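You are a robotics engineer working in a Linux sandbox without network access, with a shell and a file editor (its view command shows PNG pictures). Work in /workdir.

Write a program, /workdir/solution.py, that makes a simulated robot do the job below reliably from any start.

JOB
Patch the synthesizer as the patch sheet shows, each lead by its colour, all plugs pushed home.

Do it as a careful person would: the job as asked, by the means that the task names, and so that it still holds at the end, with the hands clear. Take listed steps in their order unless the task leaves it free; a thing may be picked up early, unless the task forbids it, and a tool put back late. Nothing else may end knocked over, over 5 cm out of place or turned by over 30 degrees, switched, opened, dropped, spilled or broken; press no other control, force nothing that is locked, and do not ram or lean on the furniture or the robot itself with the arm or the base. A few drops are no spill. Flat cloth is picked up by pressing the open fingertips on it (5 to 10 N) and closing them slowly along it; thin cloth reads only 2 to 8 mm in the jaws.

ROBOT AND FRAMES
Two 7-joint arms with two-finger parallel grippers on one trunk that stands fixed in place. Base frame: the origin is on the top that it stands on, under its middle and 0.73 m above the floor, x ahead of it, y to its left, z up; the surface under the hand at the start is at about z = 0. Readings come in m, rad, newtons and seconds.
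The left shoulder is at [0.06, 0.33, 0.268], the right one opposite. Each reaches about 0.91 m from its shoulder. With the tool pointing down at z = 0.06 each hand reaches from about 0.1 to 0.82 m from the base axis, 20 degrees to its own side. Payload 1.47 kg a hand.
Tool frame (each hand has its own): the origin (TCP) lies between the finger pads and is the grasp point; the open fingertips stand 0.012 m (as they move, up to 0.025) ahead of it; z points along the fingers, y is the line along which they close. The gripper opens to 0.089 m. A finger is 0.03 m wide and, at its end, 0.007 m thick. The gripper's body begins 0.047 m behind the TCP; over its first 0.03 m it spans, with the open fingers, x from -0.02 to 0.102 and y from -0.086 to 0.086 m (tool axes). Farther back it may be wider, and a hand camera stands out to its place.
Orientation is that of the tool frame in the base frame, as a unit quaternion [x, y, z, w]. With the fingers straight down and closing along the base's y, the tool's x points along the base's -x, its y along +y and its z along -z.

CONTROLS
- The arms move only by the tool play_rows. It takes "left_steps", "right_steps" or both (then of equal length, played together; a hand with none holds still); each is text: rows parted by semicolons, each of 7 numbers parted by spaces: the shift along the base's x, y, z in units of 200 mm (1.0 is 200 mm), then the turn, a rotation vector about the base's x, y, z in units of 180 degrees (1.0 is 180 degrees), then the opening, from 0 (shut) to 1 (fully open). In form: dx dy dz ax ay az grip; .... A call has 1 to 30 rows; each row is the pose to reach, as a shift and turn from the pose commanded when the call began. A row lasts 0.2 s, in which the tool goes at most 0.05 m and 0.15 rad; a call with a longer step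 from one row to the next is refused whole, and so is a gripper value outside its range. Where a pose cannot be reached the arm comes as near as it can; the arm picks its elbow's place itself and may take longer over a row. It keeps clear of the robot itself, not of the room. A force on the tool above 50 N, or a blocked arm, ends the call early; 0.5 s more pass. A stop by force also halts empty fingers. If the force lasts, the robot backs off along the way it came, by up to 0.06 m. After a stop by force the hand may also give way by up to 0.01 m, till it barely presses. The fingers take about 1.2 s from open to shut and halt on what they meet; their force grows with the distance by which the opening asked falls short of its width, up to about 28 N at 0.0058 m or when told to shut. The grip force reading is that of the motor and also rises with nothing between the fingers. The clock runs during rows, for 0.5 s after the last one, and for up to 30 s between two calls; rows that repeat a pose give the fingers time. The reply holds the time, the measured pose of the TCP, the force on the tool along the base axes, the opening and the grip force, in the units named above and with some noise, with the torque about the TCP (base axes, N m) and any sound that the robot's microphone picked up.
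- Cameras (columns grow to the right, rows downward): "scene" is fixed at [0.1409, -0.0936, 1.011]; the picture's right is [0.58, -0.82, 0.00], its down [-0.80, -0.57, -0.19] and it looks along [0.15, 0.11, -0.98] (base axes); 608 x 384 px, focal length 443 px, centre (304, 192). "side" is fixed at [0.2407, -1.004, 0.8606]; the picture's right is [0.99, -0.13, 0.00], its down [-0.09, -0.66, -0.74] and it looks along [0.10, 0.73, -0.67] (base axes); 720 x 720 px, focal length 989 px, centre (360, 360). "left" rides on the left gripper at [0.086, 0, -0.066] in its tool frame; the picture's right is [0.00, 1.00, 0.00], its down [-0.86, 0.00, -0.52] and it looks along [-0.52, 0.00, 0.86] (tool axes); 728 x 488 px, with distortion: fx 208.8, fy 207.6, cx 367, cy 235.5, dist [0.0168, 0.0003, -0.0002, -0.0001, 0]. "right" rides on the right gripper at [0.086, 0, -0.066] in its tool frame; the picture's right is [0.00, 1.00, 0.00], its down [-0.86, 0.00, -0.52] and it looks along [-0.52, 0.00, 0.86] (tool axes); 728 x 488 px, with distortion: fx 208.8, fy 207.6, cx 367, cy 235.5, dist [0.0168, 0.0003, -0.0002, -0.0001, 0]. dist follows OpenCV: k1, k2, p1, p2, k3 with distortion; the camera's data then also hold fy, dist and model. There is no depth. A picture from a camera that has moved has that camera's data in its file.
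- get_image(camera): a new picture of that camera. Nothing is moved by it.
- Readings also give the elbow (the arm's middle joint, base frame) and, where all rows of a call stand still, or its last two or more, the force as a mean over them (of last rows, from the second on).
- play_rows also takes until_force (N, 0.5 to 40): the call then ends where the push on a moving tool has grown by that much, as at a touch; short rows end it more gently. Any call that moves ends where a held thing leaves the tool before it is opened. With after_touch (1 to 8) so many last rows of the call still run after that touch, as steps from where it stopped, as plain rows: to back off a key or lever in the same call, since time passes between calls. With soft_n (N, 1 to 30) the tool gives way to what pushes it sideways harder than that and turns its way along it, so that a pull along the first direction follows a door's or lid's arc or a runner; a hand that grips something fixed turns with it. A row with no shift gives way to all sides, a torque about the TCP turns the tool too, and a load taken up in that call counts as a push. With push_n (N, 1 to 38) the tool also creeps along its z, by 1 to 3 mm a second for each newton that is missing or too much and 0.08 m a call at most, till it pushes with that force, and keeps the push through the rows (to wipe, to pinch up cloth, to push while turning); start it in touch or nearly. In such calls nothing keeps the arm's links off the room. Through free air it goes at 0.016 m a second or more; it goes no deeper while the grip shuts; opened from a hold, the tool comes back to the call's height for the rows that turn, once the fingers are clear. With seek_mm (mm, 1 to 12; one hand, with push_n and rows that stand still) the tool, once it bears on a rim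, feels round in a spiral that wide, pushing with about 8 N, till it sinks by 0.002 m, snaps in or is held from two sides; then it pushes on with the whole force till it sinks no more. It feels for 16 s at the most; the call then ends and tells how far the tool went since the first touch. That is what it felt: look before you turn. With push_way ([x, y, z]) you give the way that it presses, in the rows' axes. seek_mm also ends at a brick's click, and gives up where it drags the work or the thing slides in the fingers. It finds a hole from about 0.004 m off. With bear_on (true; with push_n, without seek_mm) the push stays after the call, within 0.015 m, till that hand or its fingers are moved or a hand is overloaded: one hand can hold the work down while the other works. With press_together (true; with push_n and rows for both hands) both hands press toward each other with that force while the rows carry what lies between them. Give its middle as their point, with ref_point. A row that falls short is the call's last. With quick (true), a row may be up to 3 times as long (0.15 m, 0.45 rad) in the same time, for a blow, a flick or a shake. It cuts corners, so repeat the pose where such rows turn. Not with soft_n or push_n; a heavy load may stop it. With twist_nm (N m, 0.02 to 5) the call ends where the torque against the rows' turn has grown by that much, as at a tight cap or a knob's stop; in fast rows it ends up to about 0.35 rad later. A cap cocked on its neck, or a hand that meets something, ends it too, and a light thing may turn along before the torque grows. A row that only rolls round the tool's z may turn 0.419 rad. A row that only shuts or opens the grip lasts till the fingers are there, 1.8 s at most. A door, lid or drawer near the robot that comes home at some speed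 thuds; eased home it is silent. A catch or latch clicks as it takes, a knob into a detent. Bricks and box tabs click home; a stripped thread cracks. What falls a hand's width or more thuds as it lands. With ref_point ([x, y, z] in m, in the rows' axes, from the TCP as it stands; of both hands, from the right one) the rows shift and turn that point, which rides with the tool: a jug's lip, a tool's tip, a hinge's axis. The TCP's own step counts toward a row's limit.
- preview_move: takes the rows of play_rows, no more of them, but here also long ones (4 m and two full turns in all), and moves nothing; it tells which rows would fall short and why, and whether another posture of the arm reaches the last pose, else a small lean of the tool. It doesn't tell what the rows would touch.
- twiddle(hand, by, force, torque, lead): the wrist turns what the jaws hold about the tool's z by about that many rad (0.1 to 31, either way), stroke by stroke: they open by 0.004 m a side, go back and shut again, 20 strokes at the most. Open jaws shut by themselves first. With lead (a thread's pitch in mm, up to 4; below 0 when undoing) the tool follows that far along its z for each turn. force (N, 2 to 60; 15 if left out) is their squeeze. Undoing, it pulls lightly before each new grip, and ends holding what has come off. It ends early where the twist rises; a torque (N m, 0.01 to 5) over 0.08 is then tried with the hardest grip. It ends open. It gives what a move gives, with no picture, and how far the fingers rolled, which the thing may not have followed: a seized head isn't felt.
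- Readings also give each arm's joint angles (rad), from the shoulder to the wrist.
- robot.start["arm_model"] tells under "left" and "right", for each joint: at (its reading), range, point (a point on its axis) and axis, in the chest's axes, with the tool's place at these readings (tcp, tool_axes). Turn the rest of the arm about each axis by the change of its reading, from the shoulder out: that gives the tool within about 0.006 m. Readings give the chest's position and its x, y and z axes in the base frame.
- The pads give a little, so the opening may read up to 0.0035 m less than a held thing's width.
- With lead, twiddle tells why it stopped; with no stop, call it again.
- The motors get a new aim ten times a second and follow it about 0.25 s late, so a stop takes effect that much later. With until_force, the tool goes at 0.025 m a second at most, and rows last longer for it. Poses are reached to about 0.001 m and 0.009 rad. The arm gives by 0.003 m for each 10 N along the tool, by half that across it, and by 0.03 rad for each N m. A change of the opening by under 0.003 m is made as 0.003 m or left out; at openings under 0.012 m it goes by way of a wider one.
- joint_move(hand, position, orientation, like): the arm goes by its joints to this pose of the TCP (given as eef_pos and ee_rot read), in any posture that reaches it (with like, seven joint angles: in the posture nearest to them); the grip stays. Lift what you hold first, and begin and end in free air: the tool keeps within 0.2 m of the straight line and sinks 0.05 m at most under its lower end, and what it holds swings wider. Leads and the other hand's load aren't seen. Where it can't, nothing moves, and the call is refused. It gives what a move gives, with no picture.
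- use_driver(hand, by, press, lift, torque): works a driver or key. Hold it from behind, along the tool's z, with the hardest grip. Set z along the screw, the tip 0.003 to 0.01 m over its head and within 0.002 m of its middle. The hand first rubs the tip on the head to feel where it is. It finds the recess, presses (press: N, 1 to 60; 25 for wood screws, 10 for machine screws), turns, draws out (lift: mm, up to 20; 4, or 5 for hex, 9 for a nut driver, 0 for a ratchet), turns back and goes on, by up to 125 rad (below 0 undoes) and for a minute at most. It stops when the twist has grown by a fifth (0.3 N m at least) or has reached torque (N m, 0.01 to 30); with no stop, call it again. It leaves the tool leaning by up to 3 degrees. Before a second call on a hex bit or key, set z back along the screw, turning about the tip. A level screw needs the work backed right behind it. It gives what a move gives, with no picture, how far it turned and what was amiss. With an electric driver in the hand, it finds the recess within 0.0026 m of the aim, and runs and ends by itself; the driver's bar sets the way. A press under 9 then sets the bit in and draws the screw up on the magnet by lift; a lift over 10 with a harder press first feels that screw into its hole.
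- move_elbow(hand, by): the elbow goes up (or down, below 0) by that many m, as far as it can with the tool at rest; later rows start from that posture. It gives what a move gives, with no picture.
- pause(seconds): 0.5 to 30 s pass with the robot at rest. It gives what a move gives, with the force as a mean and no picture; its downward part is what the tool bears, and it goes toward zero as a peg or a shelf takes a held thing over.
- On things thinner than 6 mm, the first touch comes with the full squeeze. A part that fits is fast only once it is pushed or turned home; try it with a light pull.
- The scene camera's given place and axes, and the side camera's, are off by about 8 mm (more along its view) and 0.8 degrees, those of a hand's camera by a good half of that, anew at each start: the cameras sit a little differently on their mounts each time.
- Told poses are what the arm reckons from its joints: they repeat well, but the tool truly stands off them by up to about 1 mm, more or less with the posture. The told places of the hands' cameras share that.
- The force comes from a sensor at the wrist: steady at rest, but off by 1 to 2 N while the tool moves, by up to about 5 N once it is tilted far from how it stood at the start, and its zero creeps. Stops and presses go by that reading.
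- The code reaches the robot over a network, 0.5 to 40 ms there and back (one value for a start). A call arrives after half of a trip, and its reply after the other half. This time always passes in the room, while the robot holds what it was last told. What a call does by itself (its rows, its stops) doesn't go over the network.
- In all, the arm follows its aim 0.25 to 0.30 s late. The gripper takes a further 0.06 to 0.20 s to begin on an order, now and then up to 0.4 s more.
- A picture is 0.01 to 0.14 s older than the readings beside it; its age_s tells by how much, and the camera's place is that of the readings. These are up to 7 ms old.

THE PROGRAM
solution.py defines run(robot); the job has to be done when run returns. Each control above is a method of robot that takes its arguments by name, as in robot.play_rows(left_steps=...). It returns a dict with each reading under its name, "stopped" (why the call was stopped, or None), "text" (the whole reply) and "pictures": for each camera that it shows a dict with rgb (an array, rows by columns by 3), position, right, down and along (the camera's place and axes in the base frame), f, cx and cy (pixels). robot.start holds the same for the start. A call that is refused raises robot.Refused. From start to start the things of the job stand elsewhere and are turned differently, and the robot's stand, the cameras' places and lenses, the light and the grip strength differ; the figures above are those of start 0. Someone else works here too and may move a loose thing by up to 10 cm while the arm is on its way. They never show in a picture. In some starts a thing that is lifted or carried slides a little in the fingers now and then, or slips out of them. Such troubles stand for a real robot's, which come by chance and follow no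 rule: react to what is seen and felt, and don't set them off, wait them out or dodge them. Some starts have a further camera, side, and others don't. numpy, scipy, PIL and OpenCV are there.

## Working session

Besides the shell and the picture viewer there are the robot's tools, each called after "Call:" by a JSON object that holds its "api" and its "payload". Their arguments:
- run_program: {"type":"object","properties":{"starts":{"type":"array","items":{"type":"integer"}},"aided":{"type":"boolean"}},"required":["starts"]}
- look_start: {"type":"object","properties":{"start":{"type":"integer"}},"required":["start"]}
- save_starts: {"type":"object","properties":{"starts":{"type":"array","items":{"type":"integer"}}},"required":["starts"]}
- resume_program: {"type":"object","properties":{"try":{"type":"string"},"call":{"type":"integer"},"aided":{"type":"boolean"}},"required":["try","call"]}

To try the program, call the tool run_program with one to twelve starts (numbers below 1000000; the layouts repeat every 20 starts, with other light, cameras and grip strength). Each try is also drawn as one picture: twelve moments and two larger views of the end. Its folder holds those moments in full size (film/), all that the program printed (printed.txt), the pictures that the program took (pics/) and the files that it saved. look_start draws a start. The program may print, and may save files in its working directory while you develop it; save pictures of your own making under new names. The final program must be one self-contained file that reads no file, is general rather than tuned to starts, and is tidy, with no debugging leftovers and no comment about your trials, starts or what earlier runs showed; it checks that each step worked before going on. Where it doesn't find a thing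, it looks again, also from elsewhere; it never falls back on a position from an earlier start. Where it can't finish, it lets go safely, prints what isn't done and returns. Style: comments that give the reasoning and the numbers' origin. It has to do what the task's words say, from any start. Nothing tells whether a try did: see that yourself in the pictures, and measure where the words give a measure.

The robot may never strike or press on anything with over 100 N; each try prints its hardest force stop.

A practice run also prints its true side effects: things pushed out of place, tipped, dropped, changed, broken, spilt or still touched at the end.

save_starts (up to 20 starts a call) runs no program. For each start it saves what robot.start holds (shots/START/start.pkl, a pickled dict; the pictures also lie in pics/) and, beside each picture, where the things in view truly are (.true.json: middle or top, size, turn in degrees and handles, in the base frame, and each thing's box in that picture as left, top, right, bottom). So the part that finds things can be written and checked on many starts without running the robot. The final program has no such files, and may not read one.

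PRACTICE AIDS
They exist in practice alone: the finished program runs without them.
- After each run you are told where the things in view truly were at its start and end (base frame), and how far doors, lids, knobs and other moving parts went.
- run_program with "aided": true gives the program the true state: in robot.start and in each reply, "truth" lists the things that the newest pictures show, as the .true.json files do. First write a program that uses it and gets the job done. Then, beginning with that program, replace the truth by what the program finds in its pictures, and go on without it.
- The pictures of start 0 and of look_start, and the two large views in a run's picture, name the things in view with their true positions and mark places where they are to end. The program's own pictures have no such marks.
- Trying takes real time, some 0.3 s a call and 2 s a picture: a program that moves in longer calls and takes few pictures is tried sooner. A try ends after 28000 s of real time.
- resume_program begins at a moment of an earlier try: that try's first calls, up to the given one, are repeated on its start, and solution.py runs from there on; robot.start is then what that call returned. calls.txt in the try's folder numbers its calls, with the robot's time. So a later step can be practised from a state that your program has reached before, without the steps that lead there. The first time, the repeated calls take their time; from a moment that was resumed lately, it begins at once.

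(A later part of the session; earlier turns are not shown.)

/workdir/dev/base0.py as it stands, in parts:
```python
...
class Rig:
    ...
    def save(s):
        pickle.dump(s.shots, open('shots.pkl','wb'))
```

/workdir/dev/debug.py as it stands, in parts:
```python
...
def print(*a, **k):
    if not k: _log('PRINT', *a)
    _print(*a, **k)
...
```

```bash
cd /workdir; python - <<'E'
from PIL import Image
ims=[Image.open(f'runs/054_start704/pics/{n}.png').convert('RGB') for n in ('941_left','945_left','951_right','957_right')]
W,H=ims[0].size
m=Image.new('RGB',(2*W,2*H))
for i,im in enumerate(ims): m.paste(im,((i%2)*W,(i//2)*H))
m.save('mine/z704.png')
E
```

```text
(no output)
```

View /workdir/mine/z704.png

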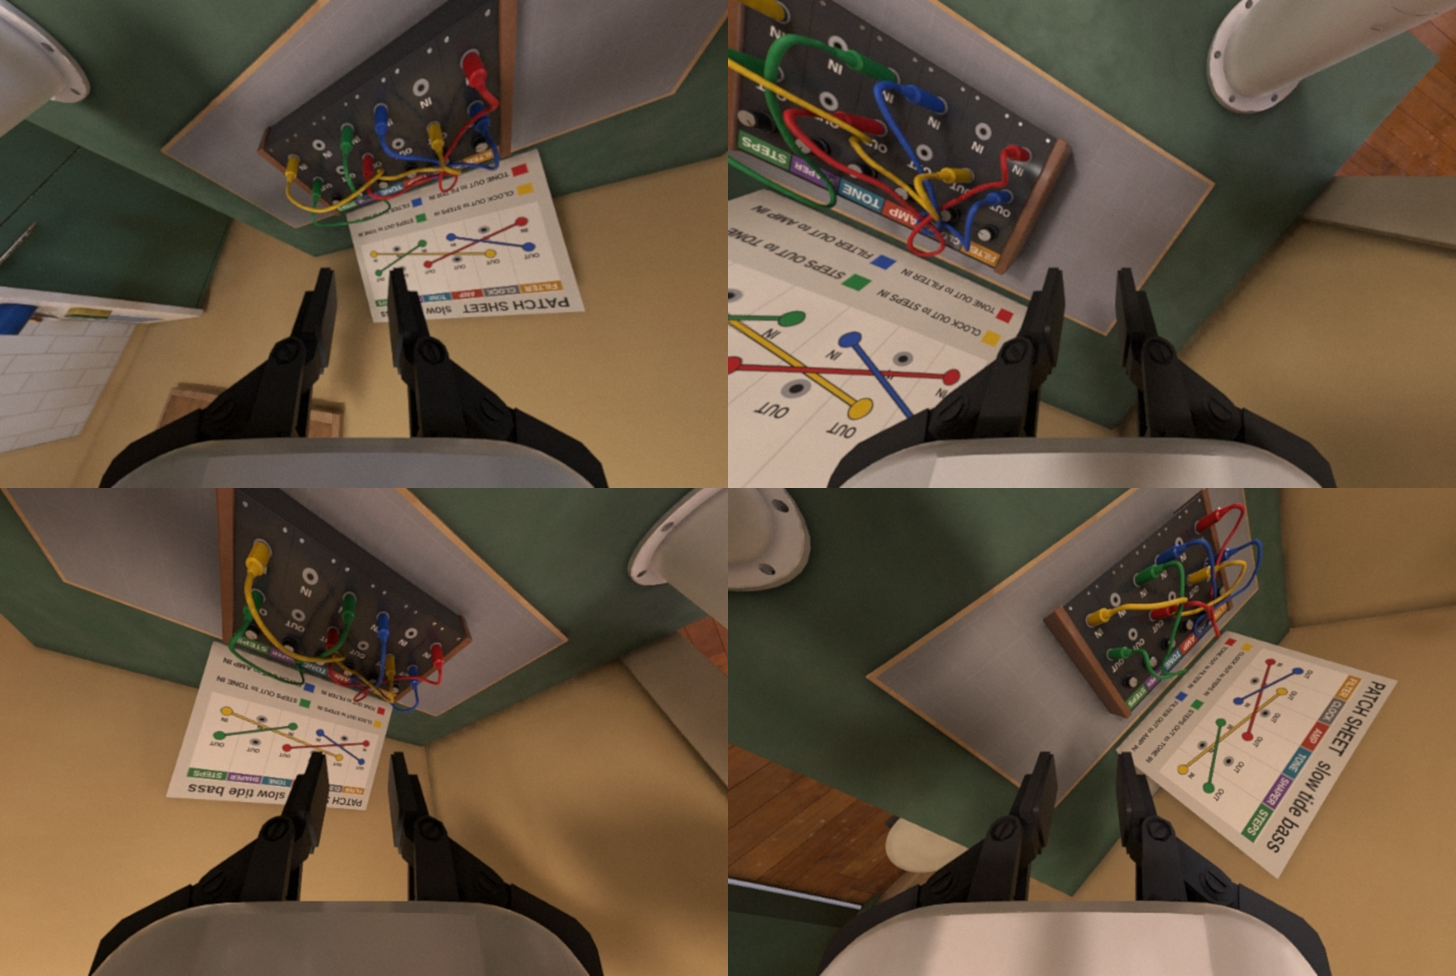

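```bash
cd /workdir; grep -n "\.grip(\|def grip\|def squeeze\|self.asked" solution.py | head -50; grep -n "def grip" -A22 solution.py; grep -n "def heard" -A6 solution.py; sed -n 350,368p runs/054_start704/calls.txt
```

```text
124:def gripper_boxes(opening):
204:    def gripper_mask(self):
601:def gripper_points(opening):
735:def gripper_distances(tools, opening, points):
882:        self.asked = self.width  # the opening last asked for
1119:            self.grip(0.089)
1198:    def grip(self, opening):
1199:        self.asked, self.held = opening, None
1204:        self.grip(0)
1215:        grip = min(self.asked / 0.089, 1.0)
1563:            hand.grip(0.03)
1755:    def grips_on(self, plugs, kind):
1808:            hand.grip(grip.opening)
1869:        hand.grip(hand.width + 0.014)
1902:        vice.grip(0.04)
1926:        hand.grip(0.026)
1930:        vice.grip(0.03)
1995:        hand.grip(0.026)
2007:            hand.grip(0.0105)
2011:            hand.grip(0.026)
2026:        hand.grip(0.036)
2070:            hand.grip(hand.width + 0.016)
2144:                hand.grip(0.036)
124:def gripper_boxes(opening):
125-    """The gripper's outline in the tool frame, measured in side views; the fingertips first."""
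126-    w = opening / 2
127-    finger = [((-0.0155, w, 0.012), (0.0155, w + 0.007, 0.025)),
128-              ((-0.0155, w, -0.018), (0.0155, w + 0.0135, 0.012)),
129-              ((-0.012, w, -0.030), (0.012, w + 0.022, -0.018)),
130-              ((-0.012, w, -0.038), (0.012, w + 0.036, -0.030)),
131-              ((-0.012, w, -0.075), (0.012, w + 0.050, -0.038))]
132-    boxes = []
133-    for (x0, y0, z0), (x1, y1, z1) in finger:
134-        boxes += [((x0, y0, z0), (x1, y1, z1)), ((x0, -y1, z0), (x1, -y0, z1))]
135-    return boxes + [((-0.026, -0.040, -0.075), (0.026, 0.040, -0.050)),   # palm
136-                    ((-0.038, -0.052, -0.158), (0.038, 0.052, -0.075)),   # body
137-                    ((-0.038, -0.038, -0.200), (0.038, 0.038, -0.158)),   # flange
138-                    ((-0.057, -0.017, -0.122), (-0.035, 0.017, -0.084)),  # box on the body
139-                    ((0.035, -0.013, -0.130), (0.085, 0.013, -0.090)),    # camera bracket
140-                    ((0.076, -0.013, -0.100), (0.108, 0.013, -0.068))]    # camera
141-
142-
143-# ---------------------------------------------------------------------------------- seeing
144-
145-class Camera:
146-    """What has been learnt about a hand's camera."""
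--
204:    def gripper_mask(self):
205-        mask = np.zeros(self.grey.shape, np.uint8)
206-        mask[390:] = 1  # the camera's own gripper body fills the last rows
207-        for pose, opening in self.grippers:
208-            for box in gripper_boxes(opening):
209-                pixels, depth = self.project(to_world(pose, box_corners(box)))
210-                if depth.min() > 0.03:
211-                    cv2.fillConvexPoly(mask, cv2.convexHull(np.rint(pixels).astype(np.int32)), 1)
212-        return cv2.dilate(mask, np.ones((5, 5), np.uint8)) > 0
213-
214-    def shows(self, points):
215-        return ~self.lookup(self.covered, points, True)
216-
217-    def lead_hides(self, point, radius):
218-        """Whether a lead lies across a level disc round a point."""
219-        disc = point + radius * np.array([0 * X, X, -X, Y, -Y])
220-        return any(self.lookup(self.mask(colour), disc).max() > 0.5 for colour in COLOURS)
221-
222-    def mask(self, colour):
223-        """How much of each pixel has a lead's colour, from 0 to 1."""
224-        if colour not in self.masks:
225-            rgb = cv2.GaussianBlur(self.rgb * self.camera.gains.astype(np.float32), (0, 0), 0.6)
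226-            hue, saturation, value = cv2.split(cv2.cvtColor(rgb, cv2.COLOR_RGB2HSV))
--
601:def gripper_points(opening):
602-    """Points over the gripper's outline; the first 16 are the corners of the fingertips."""
603-    boxes = gripper_boxes(opening)
604-    points = [box_corners(box) for box in boxes[:2]]
605-    for box in boxes[2:]:
606-        ticks = [np.linspace(a, b, int(np.ceil((b - a) / 0.02)) + 1) for a, b in zip(*box)]
607-        grid = np.array(list(itertools.product(*ticks)))
608-        points.append(grid[box_distance(grid, box) > -1e-6])
609-    return np.concatenate(points)
610-
611-
612-def stack(poses):
613-    return Pose(np.array([pose.at for pose in poses]), np.array([pose.axes for pose in poses]))
614-
615-
616-def carry_points(tools, points):
617-    """Points given in the tool frame, for each of a stack of tool poses."""
618-    return tools.at[:, None] + points @ tools.axes.transpose(0, 2, 1)
619-
620-
621-def gaps(a, b):
622-    """The distance from each point of a to each point of b."""
623-    return np.linalg.norm(a[..., None, :] - b[..., None, :, :], axis=-1)
--
735:def gripper_distances(tools, opening, points):
736-    """The distance of each point from the gripper, at each tool pose."""
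737-    local = (points - tools.at[:, None]) @ tools.axes
738-    return functools.reduce(np.minimum, (box_distance(local, box) for box in gripper_boxes(opening)))
739-
740-
741-class Arm:
742-    """An arm's kinematics, for many postures at once. The third joint is the spare one."""
743-
744-    SIX, SEVEN = [0, 1, 3, 4, 5, 6], list(range(7))  # the joints without and with the spare one
745-    BENDS = np.linspace(-0.9, 0.9, 7)  # farther bends bring the shoulder near a singular posture
746-    # The arm's shape was carved from its silhouettes. Balls stand for the upper arm, the elbow (2),
747-    # the forearm's root (2) and tube (2), the wrist's side plate (2) and housing (2), and the hand.
748-    RADII = np.array([0.06, 0.055, 0.052, 0.052, 0.05, 0.05, 0.05, 0.048, 0.048, 0.048, 0.052,
749-                      0.055, 0.065, 0.04, 0.03])
750-    WRIST, FLANGE, PALM = 7, 11, 12  # their places among the balls
751-    BASE_RADIUS = 0.06
752-    TOP = 0.79  # with a ball higher than this, joint_move may take another posture than the one asked
753-    # The side plates' rounded rims stand out past the balls: each one's hinge, its middle from
754-    # the wrist (along the forearm, along that hinge and across both), and its radius. The third
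755-    # gives 2 cm more to the middle of the elbow's plate, which passes closest by the doorpost.
756-    RIMS = ((3, (-0.3425, 0.097, -0.0775), 0.048), (3, (-0.26, 0.097, 0), 0.048),
757-            (3, (-0.30, 0.118, -0.04), 0.04), (5, (-0.075, 0.07, 0), 0.039), (5, (0, 0.073, 0), 0.039))
--
1198:    def grip(self, opening):
1199-        self.asked, self.held = opening, None
1200-        self.play([np.zeros(6)] * 2)
1201-
1202-    def close_on(self, plug, widths):
1203-        """Grip a plug, where it is as thick as something between two widths."""
1204-        self.grip(0)
1205-        if not widths[0] < self.width < widths[1]:
1206-            raise Trouble(f"the {self.name} hand did not close on the plug")
1207-        self.held, self.span = in_tool(self.pose, plug), self.width
1208-
1209-    def press(self, force, rows, **options):
1210-        """Push straight down; tells whether a plug was heard to snap home."""
1211-        self.play([np.zeros(6)] * rows, push_n=force, push_way=[0, 0, -1], **options)
1212-        return heard(self.job.reading, "snap")
1213-
1214-    def play(self, rows, **options):
1215-        grip = min(self.asked / 0.089, 1.0)
1216-        text = "; ".join(" ".join(f"{value:.5f}" for value in (*row, grip)) for row in rows)
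1217-        self.job.call("play_rows", **{f"{self.name}_steps": text}, **options)
1218-
1219-    def check(self, touch=None):
1220-        """Whether the last move ended at the touch asked for; any other stop is trouble."""
--
1755:    def grips_on(self, plugs, kind):
1756-        """Both hands' grips on these plugs, best first; a hand rather keeps to its own side."""
1757-        grips = [grip._replace(cost=grip.cost + 1.5 * (hand is not self.hand_for(plug.centre)))
1758-                 for hand in self.hands for plug in plugs for grip in find_grips(hand, plug, kind)]
1759-        return sorted(grips, key=lambda grip: grip.cost)
1760-
1761-    def choose_grip(self, plugs):
1762-        """The best grip on one of these plugs, and the way to it."""
1763-        grips = []
1764-        for kind, extra, enough in ((LEANING, 0, 0), (STEEP, 0, 5), (BY_PIN, 4, 5), (BY_ENDS, 4, 6),
1765-                                    (BY_TAIL, 5, np.inf)):
1766-            grips += [grip._replace(cost=grip.cost + extra) for grip in self.grips_on(plugs, kind)]
1767-            grips.sort(key=lambda grip: grip.cost)
1768-            tried = []
1769-            while grips and grips[0].cost < enough and len(tried) < 60:
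1770-                grip = grips.pop(0)
1771-                # Where one grip has no way to it, those with much the same posture have none.
1772-                if not any(np.abs(grip.joints - joints).max() < 0.15 for joints in tried):
1773-                    path = plan_approach(*grip[:3])
1774-                    if path is not None:
1775-                        return grip, path
1776-                    tried.append(grip.joints)
1777-        raise Trouble("a plug lies where no grip has room")
654:def heard(reading, sound):
655-    return any("heard" in line and sound in line for line in reading["text"].splitlines())
656-
657-
658-class Scene:
659-    """Where things are, and how much room they leave."""
660-
350 649.0 s play_rows
351 652.2 s play_rows
352 656.6 s play_rows
353 660.9 s play_rows
354 660.9 s get_image
355 662.3 s play_rows
356 667.7 s play_rows
357 671.0 s play_rows
358 679.9 s play_rows
359 681.6 s play_rows
360 683.4 s play_rows
361 684.2 s joint_move
362 685.5 s play_rows
363 685.5 s get_image
364 687.8 s play_rows
365 692.2 s play_rows
366 696.6 s play_rows
367 698.4 s joint_move
368 700.2 s joint_move
```

```bash
cd /workdir; cat > solution.py <<'E'
def run(robot):
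    def show(tag, r):
        t = robot.get_image(camera="side").get("truth") or []
        t2 = robot.get_image(camera="left").get("truth") or []
        zs = [x for x in list(t) + list(t2) if "green" in str(x.get("name", x)) and "plug" in str(x.get("name", x))]
        print(tag, "tcp", [round(v, 4) for v in r["left_eef_pos"]], "F", r["left_wrist_force"], "w", r["left_gripper_width"],
              [x.get("middle") for x in zs], [l for l in r["text"].splitlines() if "heard" in l or "felt" in l or "touch" in l])
    def rows(n, g=0):
        return "; ".join(["0 0 0 0 0 0 %f" % g] * n)
    show("start", robot.start)
    r = robot.play_rows(left_steps=rows(6), push_n=15, push_way=[0, 0, -1]); show("15x6", r)
    r = robot.play_rows(left_steps=rows(6), push_n=15, push_way=[0, 0, -1]); show("15x6 again", r)
    r = robot.play_rows(left_steps=rows(6), push_n=22, push_way=[0, 0, -1]); show("22x6", r)
    r = robot.play_rows(left_steps=rows(2, 0.026 / 0.089)); show("open", r)
E
```

```text
(no output)
```

Call:
{"api": "resume_program", "payload": {"try": "054_start704", "call": 358, "aided": true}}

```text
start 704: the program ran to its end; ended at 687 s after 14 calls; force stops 0; side effects: modular green is still touched; picture: runs/055_start704/film.png
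truly, at the start (base frame, m): yellow synthesizer lead middle [0.416, -0.201, 0.013]; yellow synthesizer plug middle [0.275, -0.179, 0.017], turned -90.0 degrees; yellow synthesizer plug middle [0.275, -0.223, 0.017], turned -90.0 degrees; green synthesizer lead middle [0.414, 0.324, 0.013]; green synthesizer plug middle [0.274, 0.346, 0.017], turned -90.0 degrees; green synthesizer plug middle [0.274, 0.302, 0.017], turned -90.0 degrees; red synthesizer lead middle [0.417, -0.296, 0.013]; red synthesizer plug middle [0.276, -0.274, 0.017], turned -90.0 degrees; red synthesizer plug middle [0.276, -0.318, 0.017], turned -90.0 degrees; blue synthesizer lead middle [0.414, 0.229, 0.013]; blue synthesizer plug middle [0.274, 0.251, 0.017], turned -90.0 degrees; blue synthesizer plug middle [0.274, 0.207, 0.017], turned -90.0 degrees; desktop synthesizer middle [0.371, 0.014, 0.045], turned -90.0 degrees; synthesizer kit board middle [0.371, 0.014, 0.005], turned -90.0 degrees; patch sheet middle [0.645, 0.027, 0.133], turned -90.0 degrees
truly, at the end (base frame, m): yellow synthesizer lead middle [0.416, -0.201, 0.013]; yellow synthesizer plug middle [0.275, -0.179, 0.017], turned -90.0 degrees; yellow synthesizer plug middle [0.275, -0.223, 0.017], turned -90.0 degrees; green synthesizer lead middle [0.403, -0.055, 0.118]; green synthesizer plug middle [0.366, -0.111, 0.076], turned -157.0 degrees; green synthesizer plug middle [0.311, -0.012, 0.077], turned -53.0 degrees; red synthesizer lead middle [0.386, 0.088, 0.171]; red synthesizer plug middle [0.366, -0.011, 0.076], turned -84.0 degrees; red synthesizer plug middle [0.31, 0.139, 0.076], turned 24.0 degrees; blue synthesizer lead middle [0.414, 0.229, 0.013]; blue synthesizer plug middle [0.273, 0.247,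 0.017], turned -88.0 degrees; blue synthesizer plug middle [0.274, 0.207, 0.017], turned -90.0 degrees; desktop synthesizer middle [0.371, 0.014, 0.045], turned -90.0 degrees; synthesizer kit board middle [0.371, 0.014, 0.005], turned -90.0 degrees; patch sheet middle [0.645, 0.027, 0.133], turned -90.0 degrees; bundle goods board middle [0.175, -0.308, -0.167], turned -90.0 degrees
start tcp [0.3663, -0.1087, 0.1069] F [0.8, 0.2, 0.7] w 0.0149 [None, None, None, None] ['the left tool went since the first touch: [-0.0003, 0.0014, -0.0118]', 'heard: snap']
15x6 tcp [0.3665, -0.1091, 0.1068] F [-4.1, 6.9, 15.1] w 0.0149 [None, None, None, None] []
15x6 again tcp [0.3666, -0.1092, 0.1068] F [-4.0, 6.9, 15.1] w 0.0149 [None, None, None, None] []
22x6 tcp [0.3665, -0.1092, 0.107] F [-5.9, 9.7, 23.3] w 0.0149 [None, None, None, None] []
open tcp [0.3664, -0.1091, 0.1071] F [-0.1, 0.0, 0.0] w 0.0259 [None, None, None, None] []
```

```bash
cd /workdir; cat > solution.py <<'E'
def run(robot):
    def show(tag, r):
        t = robot.get_image(camera="side").get("truth") or []
        zs = [x for x in t if "green" in str(x) and "plug" in str(x)]
        print(tag, "tcp", [round(v, 4) for v in r["left_eef_pos"]], "F", r["left_wrist_force"], "w", r["left_gripper_width"],
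              [str(x)[:130] for x in zs], [l for l in r["text"].splitlines() if "heard" in l or "felt" in l or "touch" in l])
    def rows(n, g=0):
        return "; ".join(["0 0 0 0 0 0 %f" % g] * n)
    show("start", robot.start)
    r = robot.play_rows(left_steps=rows(6), push_n=15, push_way=[0, 0, -1]); show("15x6", r)
    r = robot.play_rows(left_steps=rows(6), push_n=15, push_way=[0, 0, -1]); show("15x6 again", r)
    r = robot.play_rows(left_steps=rows(6), push_n=22, push_way=[0, 0, -1]); show("22x6", r)
    r = robot.play_rows(left_steps=rows(2, 0.026 / 0.089)); show("open", r)
E
```

```text
(no output)
```

Call:
{"api": "resume_program", "payload": {"try": "054_start704", "call": 260, "aided": true}}

```text
start 704: the program ran to its end; ended at 489 s after 9 calls; force stops 0; side effects: modular is still touched; picture: runs/056_start704/film.png
truly, at the start (base frame, m): yellow synthesizer lead middle [0.416, -0.201, 0.013]; yellow synthesizer plug middle [0.275, -0.179, 0.017], turned -90.0 degrees; yellow synthesizer plug middle [0.275, -0.223, 0.017], turned -90.0 degrees; green synthesizer lead middle [0.414, 0.324, 0.013]; green synthesizer plug middle [0.274, 0.346, 0.017], turned -90.0 degrees; green synthesizer plug middle [0.274, 0.302, 0.017], turned -90.0 degrees; red synthesizer lead middle [0.417, -0.296, 0.013]; red synthesizer plug middle [0.276, -0.274, 0.017], turned -90.0 degrees; red synthesizer plug middle [0.276, -0.318, 0.017], turned -90.0 degrees; blue synthesizer lead middle [0.414, 0.229, 0.013]; blue synthesizer plug middle [0.274, 0.251, 0.017], turned -90.0 degrees; blue synthesizer plug middle [0.274, 0.207, 0.017], turned -90.0 degrees; desktop synthesizer middle [0.371, 0.014, 0.045], turned -90.0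 degrees; synthesizer kit board middle [0.371, 0.014, 0.005], turned -90.0 degrees; patch sheet middle [0.645, 0.027, 0.133], turned -90.0 degrees
truly, at the end (base frame, m): yellow synthesizer lead middle [0.416, -0.201, 0.013]; yellow synthesizer plug middle [0.275, -0.179, 0.017], turned -90.0 degrees; yellow synthesizer plug middle [0.275, -0.223, 0.017], turned -90.0 degrees; green synthesizer lead middle [0.335, 0.128, 0.119]; green synthesizer plug middle [0.264, 0.292, 0.018], turned -152.0 degrees; green synthesizer plug middle [0.311, -0.011, 0.077], turned -52.0 degrees; red synthesizer lead middle [0.389, 0.089, 0.165]; red synthesizer plug middle [0.366, -0.011, 0.076], turned -84.0 degrees; red synthesizer plug middle [0.31, 0.139, 0.076], turned 25.0 degrees; blue synthesizer lead middle [0.414, 0.229, 0.013]; blue synthesizer plug middle [0.274, 0.249, 0.017], turned -90.0 degrees; blue synthesizer plug middle [0.274, 0.207, 0.017], turned -90.0 degrees; desktop synthesizer middle [0.371, 0.014, 0.045], turned -90.0 degrees; synthesizer kit board middle [0.371, 0.014, 0.005], turned -90.0 degrees; patch sheet middle [0.645, 0.027, 0.133], turned -90.0 degrees; bundle goods board middle [0.175, -0.308, -0.167], turned -90.0 degrees
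start tcp [0.2933, -0.028, 0.0941] F [0.3, 0.8, -0.3] w 0.0151 ["{'name': 'green synthesizer plug', 'centre': [0.263, 0.292, 0.018], 'size': [0.015, 0.015, 0.078], 'yaw': -152.0, 'tilt': 81, 'foo", "{'name': 'green synthesizer plug', 'centre': [0.31, -0.011, 0.076], 'size': [0.015, 0.015, 0.078], 'yaw': -53.0, 'tilt': 1, 'foot_"] ['the left tool went since the first touch: [-0.0001, -0.001, -0.0147]', 'heard: snap']
15x6 tcp [0.2932, -0.0282, 0.094] F [-2.7, 5.4, 14.7] w 0.0151 ["{'name': 'green synthesizer plug', 'centre': [0.263, 0.292, 0.018], 'size': [0.015, 0.015, 0.078], 'yaw': -152.0, 'tilt': 81, 'foo", "{'name': 'green synthesizer plug', 'centre': [0.31, -0.012, 0.076], 'size': [0.015, 0.015, 0.078], 'yaw': -52.0, 'tilt': 1, 'foot_"] []
15x6 again tcp [0.2932, -0.0282, 0.094] F [-2.8, 5.1, 14.5] w 0.0151 ["{'name': 'green synthesizer plug', 'centre': [0.263, 0.292, 0.018], 'size': [0.015, 0.015, 0.078], 'yaw': -152.0, 'tilt': 81, 'foo", "{'name': 'green synthesizer plug', 'centre': [0.31, -0.012, 0.076], 'size': [0.015, 0.015, 0.078], 'yaw': -52.0, 'tilt': 1, 'foot_"] []
22x6 tcp [0.2932, -0.0283, 0.0939] F [-4.2, 7.7, 22.0] w 0.0151 ["{'name': 'green synthesizer plug', 'centre': [0.263, 0.292, 0.018], 'size': [0.015, 0.015, 0.078], 'yaw': -152.0, 'tilt': 81, 'foo", "{'name': 'green synthesizer plug', 'centre': [0.31, -0.012, 0.076], 'size': [0.015, 0.015, 0.078], 'yaw': -52.0, 'tilt': 2, 'foot_"] []
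open tcp [0.2931, -0.0283, 0.0941] F [-0.6, -0.4, -1.2] w 0.0259 ["{'name': 'green synthesizer plug', 'centre': [0.264, 0.292, 0.018], 'size': [0.015, 0.015, 0.078], 'yaw': -152.0, 'tilt': 81, 'foo", "{'name': 'green synthesizer plug', 'centre': [0.311, -0.011, 0.077], 'size': [0.015, 0.015, 0.078], 'yaw': -52.0, 'tilt': 1, 'foot"] []
```

```bash
cd /workdir; cat > solution.py <<'E'
def run(robot):
    def show(tag, r):
        t = robot.get_image(camera="side").get("truth") or []
        zs = [x for x in t if ("green" in x["name"] or "red" in x["name"]) and "plug" in x["name"] and x["centre"][2] > 0.05]
        print(tag, "tcp", [round(v, 4) for v in r["left_eef_pos"]], "F", r["left_wrist_force"], "T", r["left_torque"], "w", r["left_gripper_width"],
              [(x["name"][:3], x["centre"][2], x["tilt"], {k: v for k, v in x.items() if "foot" in k or "top" in k}) for x in zs])
    def rows(n, g=0, dz=0):
        return "; ".join(["0 0 %f 0 0 0 %f" % (dz / 0.2, g)] * n)
    print(robot.start["left_ee_rot"])
    show("start", robot.start)
    r = robot.play_rows(left_steps=rows(6), push_n=15, push_way=[0, 0, -1]); show("15x6", r)
    r = robot.play_rows(left_steps=rows(2, 0.026 / 0.089)); show("open", r)
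    r = robot.play_rows(left_steps=rows(2, 0.026 / 0.089, 0.005)); show("up 5", r)
    r = robot.play_rows(left_steps=rows(2, 0)); show("shut", r)
    r = robot.play_rows(left_steps=rows(10), push_n=15, push_way=[0, 0, -1]); show("15x10", r)
    r = robot.play_rows(left_steps=rows(6), push_n=22, push_way=[0, 0, -1]); show("22x6", r)
    r = robot.play_rows(left_steps=rows(2, 0.026 / 0.089)); show("open", r)
E
```

```text
(no output)
```

Call:
{"api": "resume_program", "payload": {"try": "054_start704", "call": 260, "aided": true}}

```text
start 704: the program ran to its end; ended at 494 s after 15 calls; force stops 0; side effects: modular is still touched; picture: runs/057_start704/film.png
truly, at the start (base frame, m): yellow synthesizer lead middle [0.416, -0.201, 0.013]; yellow synthesizer plug middle [0.275, -0.179, 0.017], turned -90.0 degrees; yellow synthesizer plug middle [0.275, -0.223, 0.017], turned -90.0 degrees; green synthesizer lead middle [0.414, 0.324, 0.013]; green synthesizer plug middle [0.274, 0.346, 0.017], turned -90.0 degrees; green synthesizer plug middle [0.274, 0.302, 0.017], turned -90.0 degrees; red synthesizer lead middle [0.417, -0.296, 0.013]; red synthesizer plug middle [0.276, -0.274, 0.017], turned -90.0 degrees; red synthesizer plug middle [0.276, -0.318, 0.017], turned -90.0 degrees; blue synthesizer lead middle [0.414, 0.229, 0.013]; blue synthesizer plug middle [0.274, 0.251, 0.017], turned -90.0 degrees; blue synthesizer plug middle [0.274, 0.207, 0.017], turned -90.0 degrees; desktop synthesizer middle [0.371, 0.014, 0.045], turned -90.0 degrees; synthesizer kit board middle [0.371, 0.014, 0.005], turned -90.0 degrees; patch sheet middle [0.645, 0.027, 0.133], turned -90.0 degrees
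truly, at the end (base frame, m): yellow synthesizer lead middle [0.416, -0.201, 0.013]; yellow synthesizer plug middle [0.275, -0.179, 0.017], turned -90.0 degrees; yellow synthesizer plug middle [0.275, -0.223, 0.017], turned -90.0 degrees; green synthesizer lead middle [0.335, 0.128, 0.119]; green synthesizer plug middle [0.264, 0.292, 0.018], turned -152.0 degrees; green synthesizer plug middle [0.311, -0.011, 0.076], turned -52.0 degrees; red synthesizer lead middle [0.389, 0.089, 0.165]; red synthesizer plug middle [0.366, -0.011, 0.076], turned -84.0 degrees; red synthesizer plug middle [0.31, 0.139, 0.076], turned 25.0 degrees; blue synthesizer lead middle [0.414, 0.229, 0.013]; blue synthesizer plug middle [0.274, 0.249, 0.017], turned -90.0 degrees; blue synthesizer plug middle [0.274, 0.207, 0.017], turned -90.0 degrees; desktop synthesizer middle [0.371, 0.014, 0.045], turned -90.0 degrees; synthesizer kit board middle [0.371, 0.014, 0.005], turned -90.0 degrees; patch sheet middle [0.645, 0.027, 0.133], turned -90.0 degrees; bundle goods board middle [0.175, -0.308, -0.167], turned -90.0 degrees
[-0.33, 0.832, 0.168, 0.412]
start tcp [0.2933, -0.028, 0.0941] F [0.3, 0.8, -0.3] T [0.05, -0.14, -0.01] w 0.0151 [('gre', 0.076, 1, {'foot_top_z': [0.037, 0.116]}), ('red', 0.076, 0, {'foot_top_z': [0.037, 0.115]}), ('red', 0.076, 0, {'foot_top_z': [0.037, 0.115]})]
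15x6 tcp [0.2932, -0.0282, 0.094] F [-2.7, 5.4, 14.7] T [0.22, -0.2, 0.03] w 0.0151 [('gre', 0.076, 1, {'foot_top_z': [0.037, 0.116]}), ('red', 0.076, 0, {'foot_top_z': [0.037, 0.115]}), ('red', 0.076, 0, {'foot_top_z': [0.037, 0.115]})]
open tcp [0.2931, -0.0282, 0.0941] F [-0.6, -0.7, -1.1] T [0.16, -0.17, 0.02] w 0.0259 [('gre', 0.077, 1, {'foot_top_z': [0.037, 0.116]}), ('red', 0.076, 0, {'foot_top_z': [0.037, 0.115]}), ('red', 0.076, 0, {'foot_top_z': [0.037, 0.115]})]
up 5 tcp [0.2933, -0.0284, 0.0941] F [-0.4, -0.3, 1.3] T [0.18, -0.21, 0.05] w 0.0257 [('gre', 0.077, 1, {'foot_top_z': [0.037, 0.116]}), ('red', 0.076, 0, {'foot_top_z': [0.037, 0.115]}), ('red', 0.076, 0, {'foot_top_z': [0.037, 0.115]})]
shut tcp [0.2936, -0.0286, 0.0945] F [0.2, -0.7, 1.4] T [0.15, -0.24, -0.01] w 0.0151 [('gre', 0.077, 1, {'foot_top_z': [0.037, 0.116]}), ('red', 0.076, 0, {'foot_top_z': [0.037, 0.115]}), ('red', 0.076, 0, {'foot_top_z': [0.037, 0.115]})]
15x10 tcp [0.2934, -0.0288, 0.0942] F [-2.0, 3.0, 15.7] T [0.38, -0.38, 0.09] w 0.0151 [('gre', 0.076, 1, {'foot_top_z': [0.037, 0.116]}), ('red', 0.076, 0, {'foot_top_z': [0.037, 0.115]}), ('red', 0.076, 0, {'foot_top_z': [0.037, 0.115]})]
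22x6 tcp [0.2934, -0.0289, 0.0941] F [-3.2, 4.5, 21.2] T [0.45, -0.42, 0.13] w 0.0151 [('gre', 0.076, 1, {'foot_top_z': [0.037, 0.116]}), ('red', 0.076, 0, {'foot_top_z': [0.037, 0.115]}), ('red', 0.076, 0, {'foot_top_z': [0.037, 0.115]})]
open tcp [0.2932, -0.0288, 0.0942] F [-0.5, -0.4, -1.0] T [0.17, -0.16, 0.04] w 0.0259 [('gre', 0.076, 1, {'foot_top_z': [0.037, 0.116]}), ('red', 0.076, 0, {'foot_top_z': [0.037, 0.115]}), ('red', 0.076, 0, {'foot_top_z': [0.037, 0.115]})]
```

```bash
cd /workdir; cp dev/final_1.py solution.py; grep -n "snap" runs/046_start561/log.txt | cut -c1-260 | head -12; echo; grep -n "LEANING\b" -B1 -A3 solution.py | sed -n 1,60p; grep -n "def find_grips" -A60 solution.py
```

```text
169:[ 177]   NOTE t196 ['heard: snap']
170:[ 177]     play_ r #92 t196 [0.3642, 0.0031, 0.1281] q [ 0.88  0.07 -0.04  2.27  0.    0.79 -2.32]  F [-2.5, -3.3, 21.5] w 0.0096  ['heard: snap']
281:[ 335]   NOTE t360 ['the right tool went since the first touch: [-0.0003, -0.0008, -0.0124]', 'heard: snap', 'stopped in row 5 (right hand): it sank and bears again, or is held from two sides; the commanded pose is now the measured one']
282:[ 335]     play_ r #168 t360 [0.3095, 0.1504, 0.1035] q [ 0.98  0.37  0.11  1.94 -0.02  0.81 -0.17]  F [-0.7, -0.2, 1.3] w 0.0152  ['the right tool went since the first touch: [-0.0003, -0.0008, -0.0124]', 'heard: snap', 'stopped in row 5 (right hand): it 
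360:[ 442]   NOTE t468 ['the left tool went since the first touch: [0.001, -0.0003, -0.0171]', 'heard: snap', 'stopped in row 5 (left hand): it sank and bears again, or is held from two sides; the commanded pose is now the measured one']
361:[ 442]     play_ l #211 t468 [0.2981, -0.0191, 0.0937] q [ 1.21  0.61  0.12  1.77 -0.64  1.64 -0.45]  F [0.0, 0.1, -0.1] w 0.0152  ['the left tool went since the first touch: [0.001, -0.0003, -0.0171]', 'heard: snap', 'stopped in row 5 (left hand): it sank
480:[ 624]   NOTE t659 ['heard: snap']
481:[ 624]     play_ l #296 t659 [0.3635, -0.0994, 0.1278] q [0.94 0.3  0.02 1.97 0.   0.87 2.7 ]  F [0.7, -1.5, 9.4] w 0.0093  ['heard: snap']
562:[ 764]   NOTE t795 ['the left tool went since the first touch: [0.0001, -0.0004, -0.0145]', 'heard: snap', 'stopped in row 5 (left hand): it sank and bears again, or is held from two sides; the commanded pose is now the measured one']
563:[ 764]     play_ l #345 t795 [0.2878, 0.0477, 0.098] q [ 1.15 -0.07  0.11  2.67 -1.17  0.88 -0.73]  F [1.5, -0.5, 0.2] w 0.0152  ['the left tool went since the first touch: [0.0001, -0.0004, -0.0145]', 'heard: snap', 'stopped in row 5 (left hand): it sank 
682:[ 953]   NOTE t984 ['heard: snap']
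683:[ 953]     play_ r #429 t984 [0.364, 0.1522, 0.1285] q [ 0.99  0.42  0.02  1.78 -0.01  0.92  0.32]  F [-0.5, -1.1, 15.3] w 0.0109  ['heard: snap']

1287-# Leaning far, the fingers' corner takes the rear of the barrel and the plug can go straight in.
1288:LEANING = STEEP._replace(leans=(40, 45, 50, 55, 60), stations=[-0.010], flips=[0])
1289-# A plug that is hemmed in is first drawn out: by its pin, by the cord at its tail, or by the two
1290-# ends of its barrel, with the hand's flat side to what is in the way.
1291-BY_PIN = STEEP._replace(stations=[0.036], openings=(0.023, 0.014), widths=THIN)
--
1342-        costs.append(0.04 * abs(skew) + 0.01 * abs(roll) + 40 * abs(station) * (kind is BY_ENDS)
1343:                     + 0.02 * abs(lean - (54 if kind is LEANING else 0)))
1344-    tools = stack(tools)
1345-    for narrowness, opening in enumerate(kind.openings):
1346-        tips = carry_points(tools, gripper_points(opening)[:16])
--
1763-        grips = []
1764:        for kind, extra, enough in ((LEANING, 0, 0), (STEEP, 0, 5), (BY_PIN, 4, 5), (BY_ENDS, 4, 6),
1765-                                    (BY_TAIL, 5, np.inf)):
1766-            grips += [grip._replace(cost=grip.cost + extra) for grip in self.grips_on(plugs, kind)]
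1767-            grips.sort(key=lambda grip: grip.cost)
--
1781-        scene, kinds, options = self.scene, {}, []
1782:        for grip in self.grips_on(plugs, LEANING):
1783-            # Of the many like grips, try a few that differ in the wrist's turn or in their lean.
1784-            found = kinds.setdefault((grip.hand, id(grip.plug)), set())
1785-            kind = (grip.joints[6] > 0, round(grip.held.axis[0], 1))
1319:def find_grips(hand, plug, kind):
1320-    """The grips of a kind that have room and that the arm can take."""
1321-    scene, target, skews = hand.scene, plug, (0, -8, 8)
1322-    height = plug.centre[2] - scene.ground(plug.centre[None])[0] - BARREL_RADIUS
1323-    rolls = (0, -4, 4) if height < 0.0035 else (0, -10, 10, -25, 25, -45, 45)
1324-    if kind is BY_ENDS:
1325-        if height > 0.008:
1326-            return []
1327-        # The fingers press the plug level, and are placed as if it lay crosswise.
1328-        target = Plug(plug.centre - height * Z, frame_of(plug).axes[:, 1])
1329-        rolls, skews = [0], (0, -8, 8, -16, 16)
1330-    elif abs(plug.axis[2]) > 0.7:
1331-        rolls = range(-180, 180, 20)
1332-    frame, tools, costs, grips = frame_of(target), [], [], []
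1333-    for lean, station, flip, roll, skew in itertools.product(*kind[:3], rolls, skews):
1334-        # A skewed hand swivels the plug into line as it closes.
1335-        axes = frame.axes @ turn(Z, skew) @ turn(X, roll) @ turn(Y, 180 - lean) @ turn(Z, 180)
1336-        # The plug's axis crosses the pads at this point, 12 mm above their lowest corner.
1337-        x, slope = -0.0105 * np.clip(lean / 35, -1, 1), np.radians(abs(lean))
1338-        cross = np.array([x, 0, 0.025 - (0.012 - (0.0155 - abs(x)) * np.sin(slope)) / np.cos(slope)])
1339-        if kind is BY_ENDS:
1340-            cross = 0.025 * Z  # the fingertips come to rest on the sleeve and the pin
1341-        tools.append(Pose(target.centre + station * target.axis - axes @ cross, axes @ turn(Z, flip)))
1342-        costs.append(0.04 * abs(skew) + 0.01 * abs(roll) + 40 * abs(station) * (kind is BY_ENDS)
1343-                     + 0.02 * abs(lean - (54 if kind is LEANING else 0)))
1344-    tools = stack(tools)
1345-    for narrowness, opening in enumerate(kind.openings):
1346-        tips = carry_points(tools, gripper_points(opening)[:16])
1347-        lift = np.maximum((scene.ground(tips, 0.004) + 0.001 - tips[..., 2]).max(axis=1), 0)
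1348-        depths = 0.012 - lift * frame.axes[2, 2]
1349-        poses = Pose(tools.at + lift[:, None] * Z, tools.axes)
1350-        fit = np.flatnonzero((depths > (0.0015 if kind.widths is THIN else 0.0042)) & (lift < 0.012))
1351-        room = scene.hand_room(Pose(poses.at[fit], poses.axes[fit]), opening, plug)
1352-        fit, room = fit[room > 0.003], room[room > 0.003]
1353-        if not len(fit):
1354-            continue
1355-        joints, awkward = hand.best_postures(Pose(poses.at[fit], poses.axes[fit]), hand.other.parked[None])
1356-        blind = behind_case(scene.synth, plug.centre + 0.008 * Z,
1357-                            poses.at[fit] + poses.axes[fit] @ CAMERA.at)
1358-        totals = (np.array(costs)[fit] + awkward + blind + 3 * shortfall(room, 0.009)
1359-                  + 4 * shortfall(depths[fit], 0.007) + 0.5 * narrowness ** 2)
1360-        for tips in scene.failed_grips:
1361-            off = np.linalg.norm(poses.at[fit] + 0.025 * poses.axes[fit, :, 2] - tips, axis=1)
1362-            totals += 2 * (off < 0.015) + 1.5 * (off < 0.06)
1363-        for i, posture, total in zip(fit, joints, totals):
1364-            if np.isfinite(total):
1365-                tool = Pose(poses.at[i], poses.axes[i])
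1366-                grips.append(Grip(hand, tool, posture, kind, opening, plug, in_tool(tool, target),
1367-                                  depths[i], total))
1368-    return grips
1369-
1370-
1371-def plan_approach(hand, tool, joints):
1372-    """The postures that go over the cords and straight down toward a pose, or None.
1373-
1374-    They end 3 cm above it at least, and with the hand still higher than a seated plug.
1375-    """
1376-    near = raised(tool, max(OVER_PLUGS - to_world(tool, hand.outline)[:, 2].min(), 0.03))
1377-    first = blend(tool, near)
1378-    ascent, cost = hand.route(first + blend(near, raised(near, hand.headroom(near))), joints)
1379-    way = hand.way_to(ascent[-1], 30) if np.isfinite(cost) else None
```

```bash
cd /workdir; sed -n 758,800p solution.py; sed -n 1,30p dev/t60.py; grep -n "def plan_carry" -A42 solution.py; grep -n "def upright" -A10 solution.py; grep -n "def pushing_pose" -A8 solution.py
```

```text
    ROUNDING = 0.015

    def __init__(self, start, name):
        model = start["arm_model"][name]
        chest = Pose(np.array(start["chest position"]), np.array(start["chest axes"]).T)
        self.told = np.array(model["at"])
        self.low, self.high = np.array(model["range"]).T
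        self.high[3] = 2.98  # folded farther, the elbow brings the arm too near itself
        self.low[5] = 0.12   # nearly straight, the wrist may be flipped over by joint_move
        self.points = to_world(chest, model["point"])
        self.ways = unit(np.array(model["axis"]) @ chest.axes.T)
        self.tool = Pose(to_world(chest, model["tcp"]), Rotation.from_matrix(
            chest.axes @ np.array(model["tool_axes"]).T).as_matrix())
        self.crosses = np.array([np.cross(np.eye(3), way) for way in self.ways])
        self.sense = np.sign(self.ways[0, 2])  # one arm's rolling joints count the other way round
        self.side = 1 if name == "left" else -1

    def forward(self, joints):
        """The tool poses, and a point on each joint's axis and its direction."""
        angles = (np.atleast_2d(joints) - self.told)[..., None, None]
        turns = (np.eye(3) + np.sin(angles) * self.crosses
                 + (1 - np.cos(angles)) * (self.crosses @ self.crosses))
        axes, shift = np.tile(np.eye(3), (len(turns), 1, 1)), np.zeros((len(turns), 3))
        points, ways = np.empty((2, len(turns), 7, 3))
        for i in range(7):
            points[:, i], ways[:, i] = axes @ self.points[i] + shift, axes @ self.ways[i]
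            axes = axes @ turns[:, i]
            shift = points[:, i] - axes @ self.points[i]
        return Pose(axes @ self.tool.at + shift, axes @ self.tool.axes), points, ways

    def slack(self, joints):
        return np.minimum(joints - self.low, self.high - joints)

    def tool_at(self, joints):
        return Pose(*(part[0] for part in self.forward(joints)[0]))

    def jacobian(self, tools, points, ways, free=SIX):
        # Turns are weighted by 0.3 m, about the distance from the wrist to the fingertips.
        columns = np.concatenate([np.cross(ways, tools.at[:, None] - points), 0.3 * ways], axis=2)
        return columns[:, free].transpose(0, 2, 1)

    def solve(self, goals, joints, free=SIX):
        """The postures that reach the goals, from these seeds; NaN where none is found."""
import pickle,sys
exec(open('dev/clean.py').read())
np.set_printoptions(precision=3,suppress=True,linewidth=200)
def mk(run,snap,ql=None,qr=None,w=(0.05,0.03),start=16):
    st=pickle.load(open('shots/%d/start.pkl'%start,'rb'))
    class R:
        class Refused(Exception): pass
    R.start=st
    job=Job(R); d=pickle.load(open('runs/%s/snaps.pkl'%run,'rb'))[snap]; sc=job.scene
    sc.synth, sc.sheet, sc.seated, sc.doorpost, job.patch, job.last_seen = Pose(*d['synth']), Pose(*d['sheet']), d['seated'], d['doorpost'], d['patch'], d['last']
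    sc.loose = {c: [Plug(*p) for p in v] for c, v in d['loose'].items()}
    job.reading=dict(st)
    for h in job.hands: h.choose_parking()
    for h,q,ww in zip(job.hands,(ql,qr),w): setq(h,h.parked if q is None else q,ww)
    return job
def setq(h,q,w=None):
    r=h.job.reading; t=h.arm.tool_at(np.array(q,float))
    r[h.name+'_joint angles']=list(q); r[h.name+'_eef_pos']=list(t.at); r[h.name+'_ee_rot']=list(Rotation.from_matrix(t.axes).as_quat())
    if w is not None: r[h.name+'_gripper_width']=w
if __name__=='__main__':
    job=mk('038_start356',8,[-0.07,-0.52,0,2.28,0,1.37,2.55])
    h=job.left
    print(h.parked,h.arm.low,h.arm.high,h.headroom(h.pose))
    def hop(pose,j): print('hop',pose.at,j); setq(h,j)
    h.hop=hop
    print(h.swing(h.joints,h.parked) is None)
    h.park()
1440:def plan_carry(hand, start, joints, held, jack, leash=None, but=None):
1441-    """The best way from a tool pose to the hover over a jack: its cost, its poses and the hand's
1442-    yaw at its end. It is the high way if a leash is given, and else the low one."""
1443-    scene, place, yaws = hand.scene, hand.scene.jack(jack), np.arange(-180, 180, 10)
1444-    tools = stack([upright(held, place + (COLLAR - TIP) * Z, yaw) for yaw in yaws])
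1445-    room = scene.hand_room(tools, 0.027, but)
1446-    bent = shortfall(gripper_distances(tools, 0.027, scene.cord_stems()), 0.02).sum(axis=1)
1447-    over_panel = scene.ground(carry_points(tools, CAMERA.at[None]))[:, 0] > BOARD_Z
1448-    postures, costs = hand.best_postures(tools, hand.other.parked[None])
1449-    costs += (3 * shortfall(room, 0.01) + 0.1 * bent + 0.5 * over_panel
1450-              + 0.3 * np.nan_to_num(np.abs(postures[:, 6] - joints[6])))
1451-    costs[room < 0.003] = np.inf
1452-    plans = [(np.inf, None, None)]
1453-    for i in np.argsort(costs)[:14]:
1454-        if costs[i] < plans[-1][0] and len(plans) < 3:
1455-            goal = upright(held, place + HOVER * Z, yaws[i])
1456-            poses, cost = (high_way(scene, start, goal, held, leash) if leash else
1457-                           low_way(scene, start, goal, held, but))
1458-            leaving = [] if leash else blend(goal, raised(goal, hand.headroom(goal)))
1459-            cost += costs[i] + hand.route(poses + leaving, joints)[1]
1460-            if cost < plans[-1][0]:
1461-                plans.append((cost, poses, yaws[i]))
1462-    return plans[-1]
1463-
1464-
1465-def along_plug(held):
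1466-    """In the holder's frame, its pose with the fingers along the barrel, 13 mm short of the collar."""
1467-    axes = np.column_stack([np.cross(Y, held.axis), Y, held.axis])
1468-    return Pose(held.centre + (0.0055 - 0.025) * held.axis, axes)
1469-
1470-
1471-def vice_poses(held):
1472-    """In the holder's frame, the other hand's poses on the pin, 8 mm clear of the collar.
1473-
1474-    It closes at right angles to the holder, so its pads set the plug in just that plane in which
1475-    it can slide between the holder's.
1476-    """
1477-    return [Pose(held.centre + 0.042 * held.axis - 0.014 * z,
1478-                 np.column_stack([held.axis, np.cross(z, held.axis), z])) for z in (Y, -Y)]
1479-
1480-
1481-def plan_meetings(holder, leash):
1482-    """The holder's pose, the other hand's posture some way short of a vice pose, and which that is.
1383:def upright(held, place, yaw):
1384-    """The tool pose that stands a held plug upright with its tip at a place."""
1385-    tilt = np.degrees(np.arctan2(held.axis[0], held.axis[2]))
1386-    axes = turn(Z, yaw) @ DOWN @ turn(Y, -tilt)
1387-    return Pose(place - axes @ (held.centre + TIP * held.axis), axes)
1388-
1389-
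1390-def pushing_pose(place, yaw):
1391-    """The tool pose with the fingertips on the shoulder of a plug that is home at a place."""
1392-    return Pose(place + (COLLAR - SHOULDER + 0.025) * Z, turn(Z, yaw) @ DOWN)
1393-
1390:def pushing_pose(place, yaw):
1391-    """The tool pose with the fingertips on the shoulder of a plug that is home at a place."""
1392-    return Pose(place + (COLLAR - SHOULDER + 0.025) * Z, turn(Z, yaw) @ DOWN)
1393-
1394-
1395-def low_way(scene, start, goal, held, but=None):
1396-    """Poses that take a held plug from one tool pose to another, and the cost of their detour.
1397-
1398-    The way is kept as low as there is room for, if need be by a bow toward the robot, as a high
```

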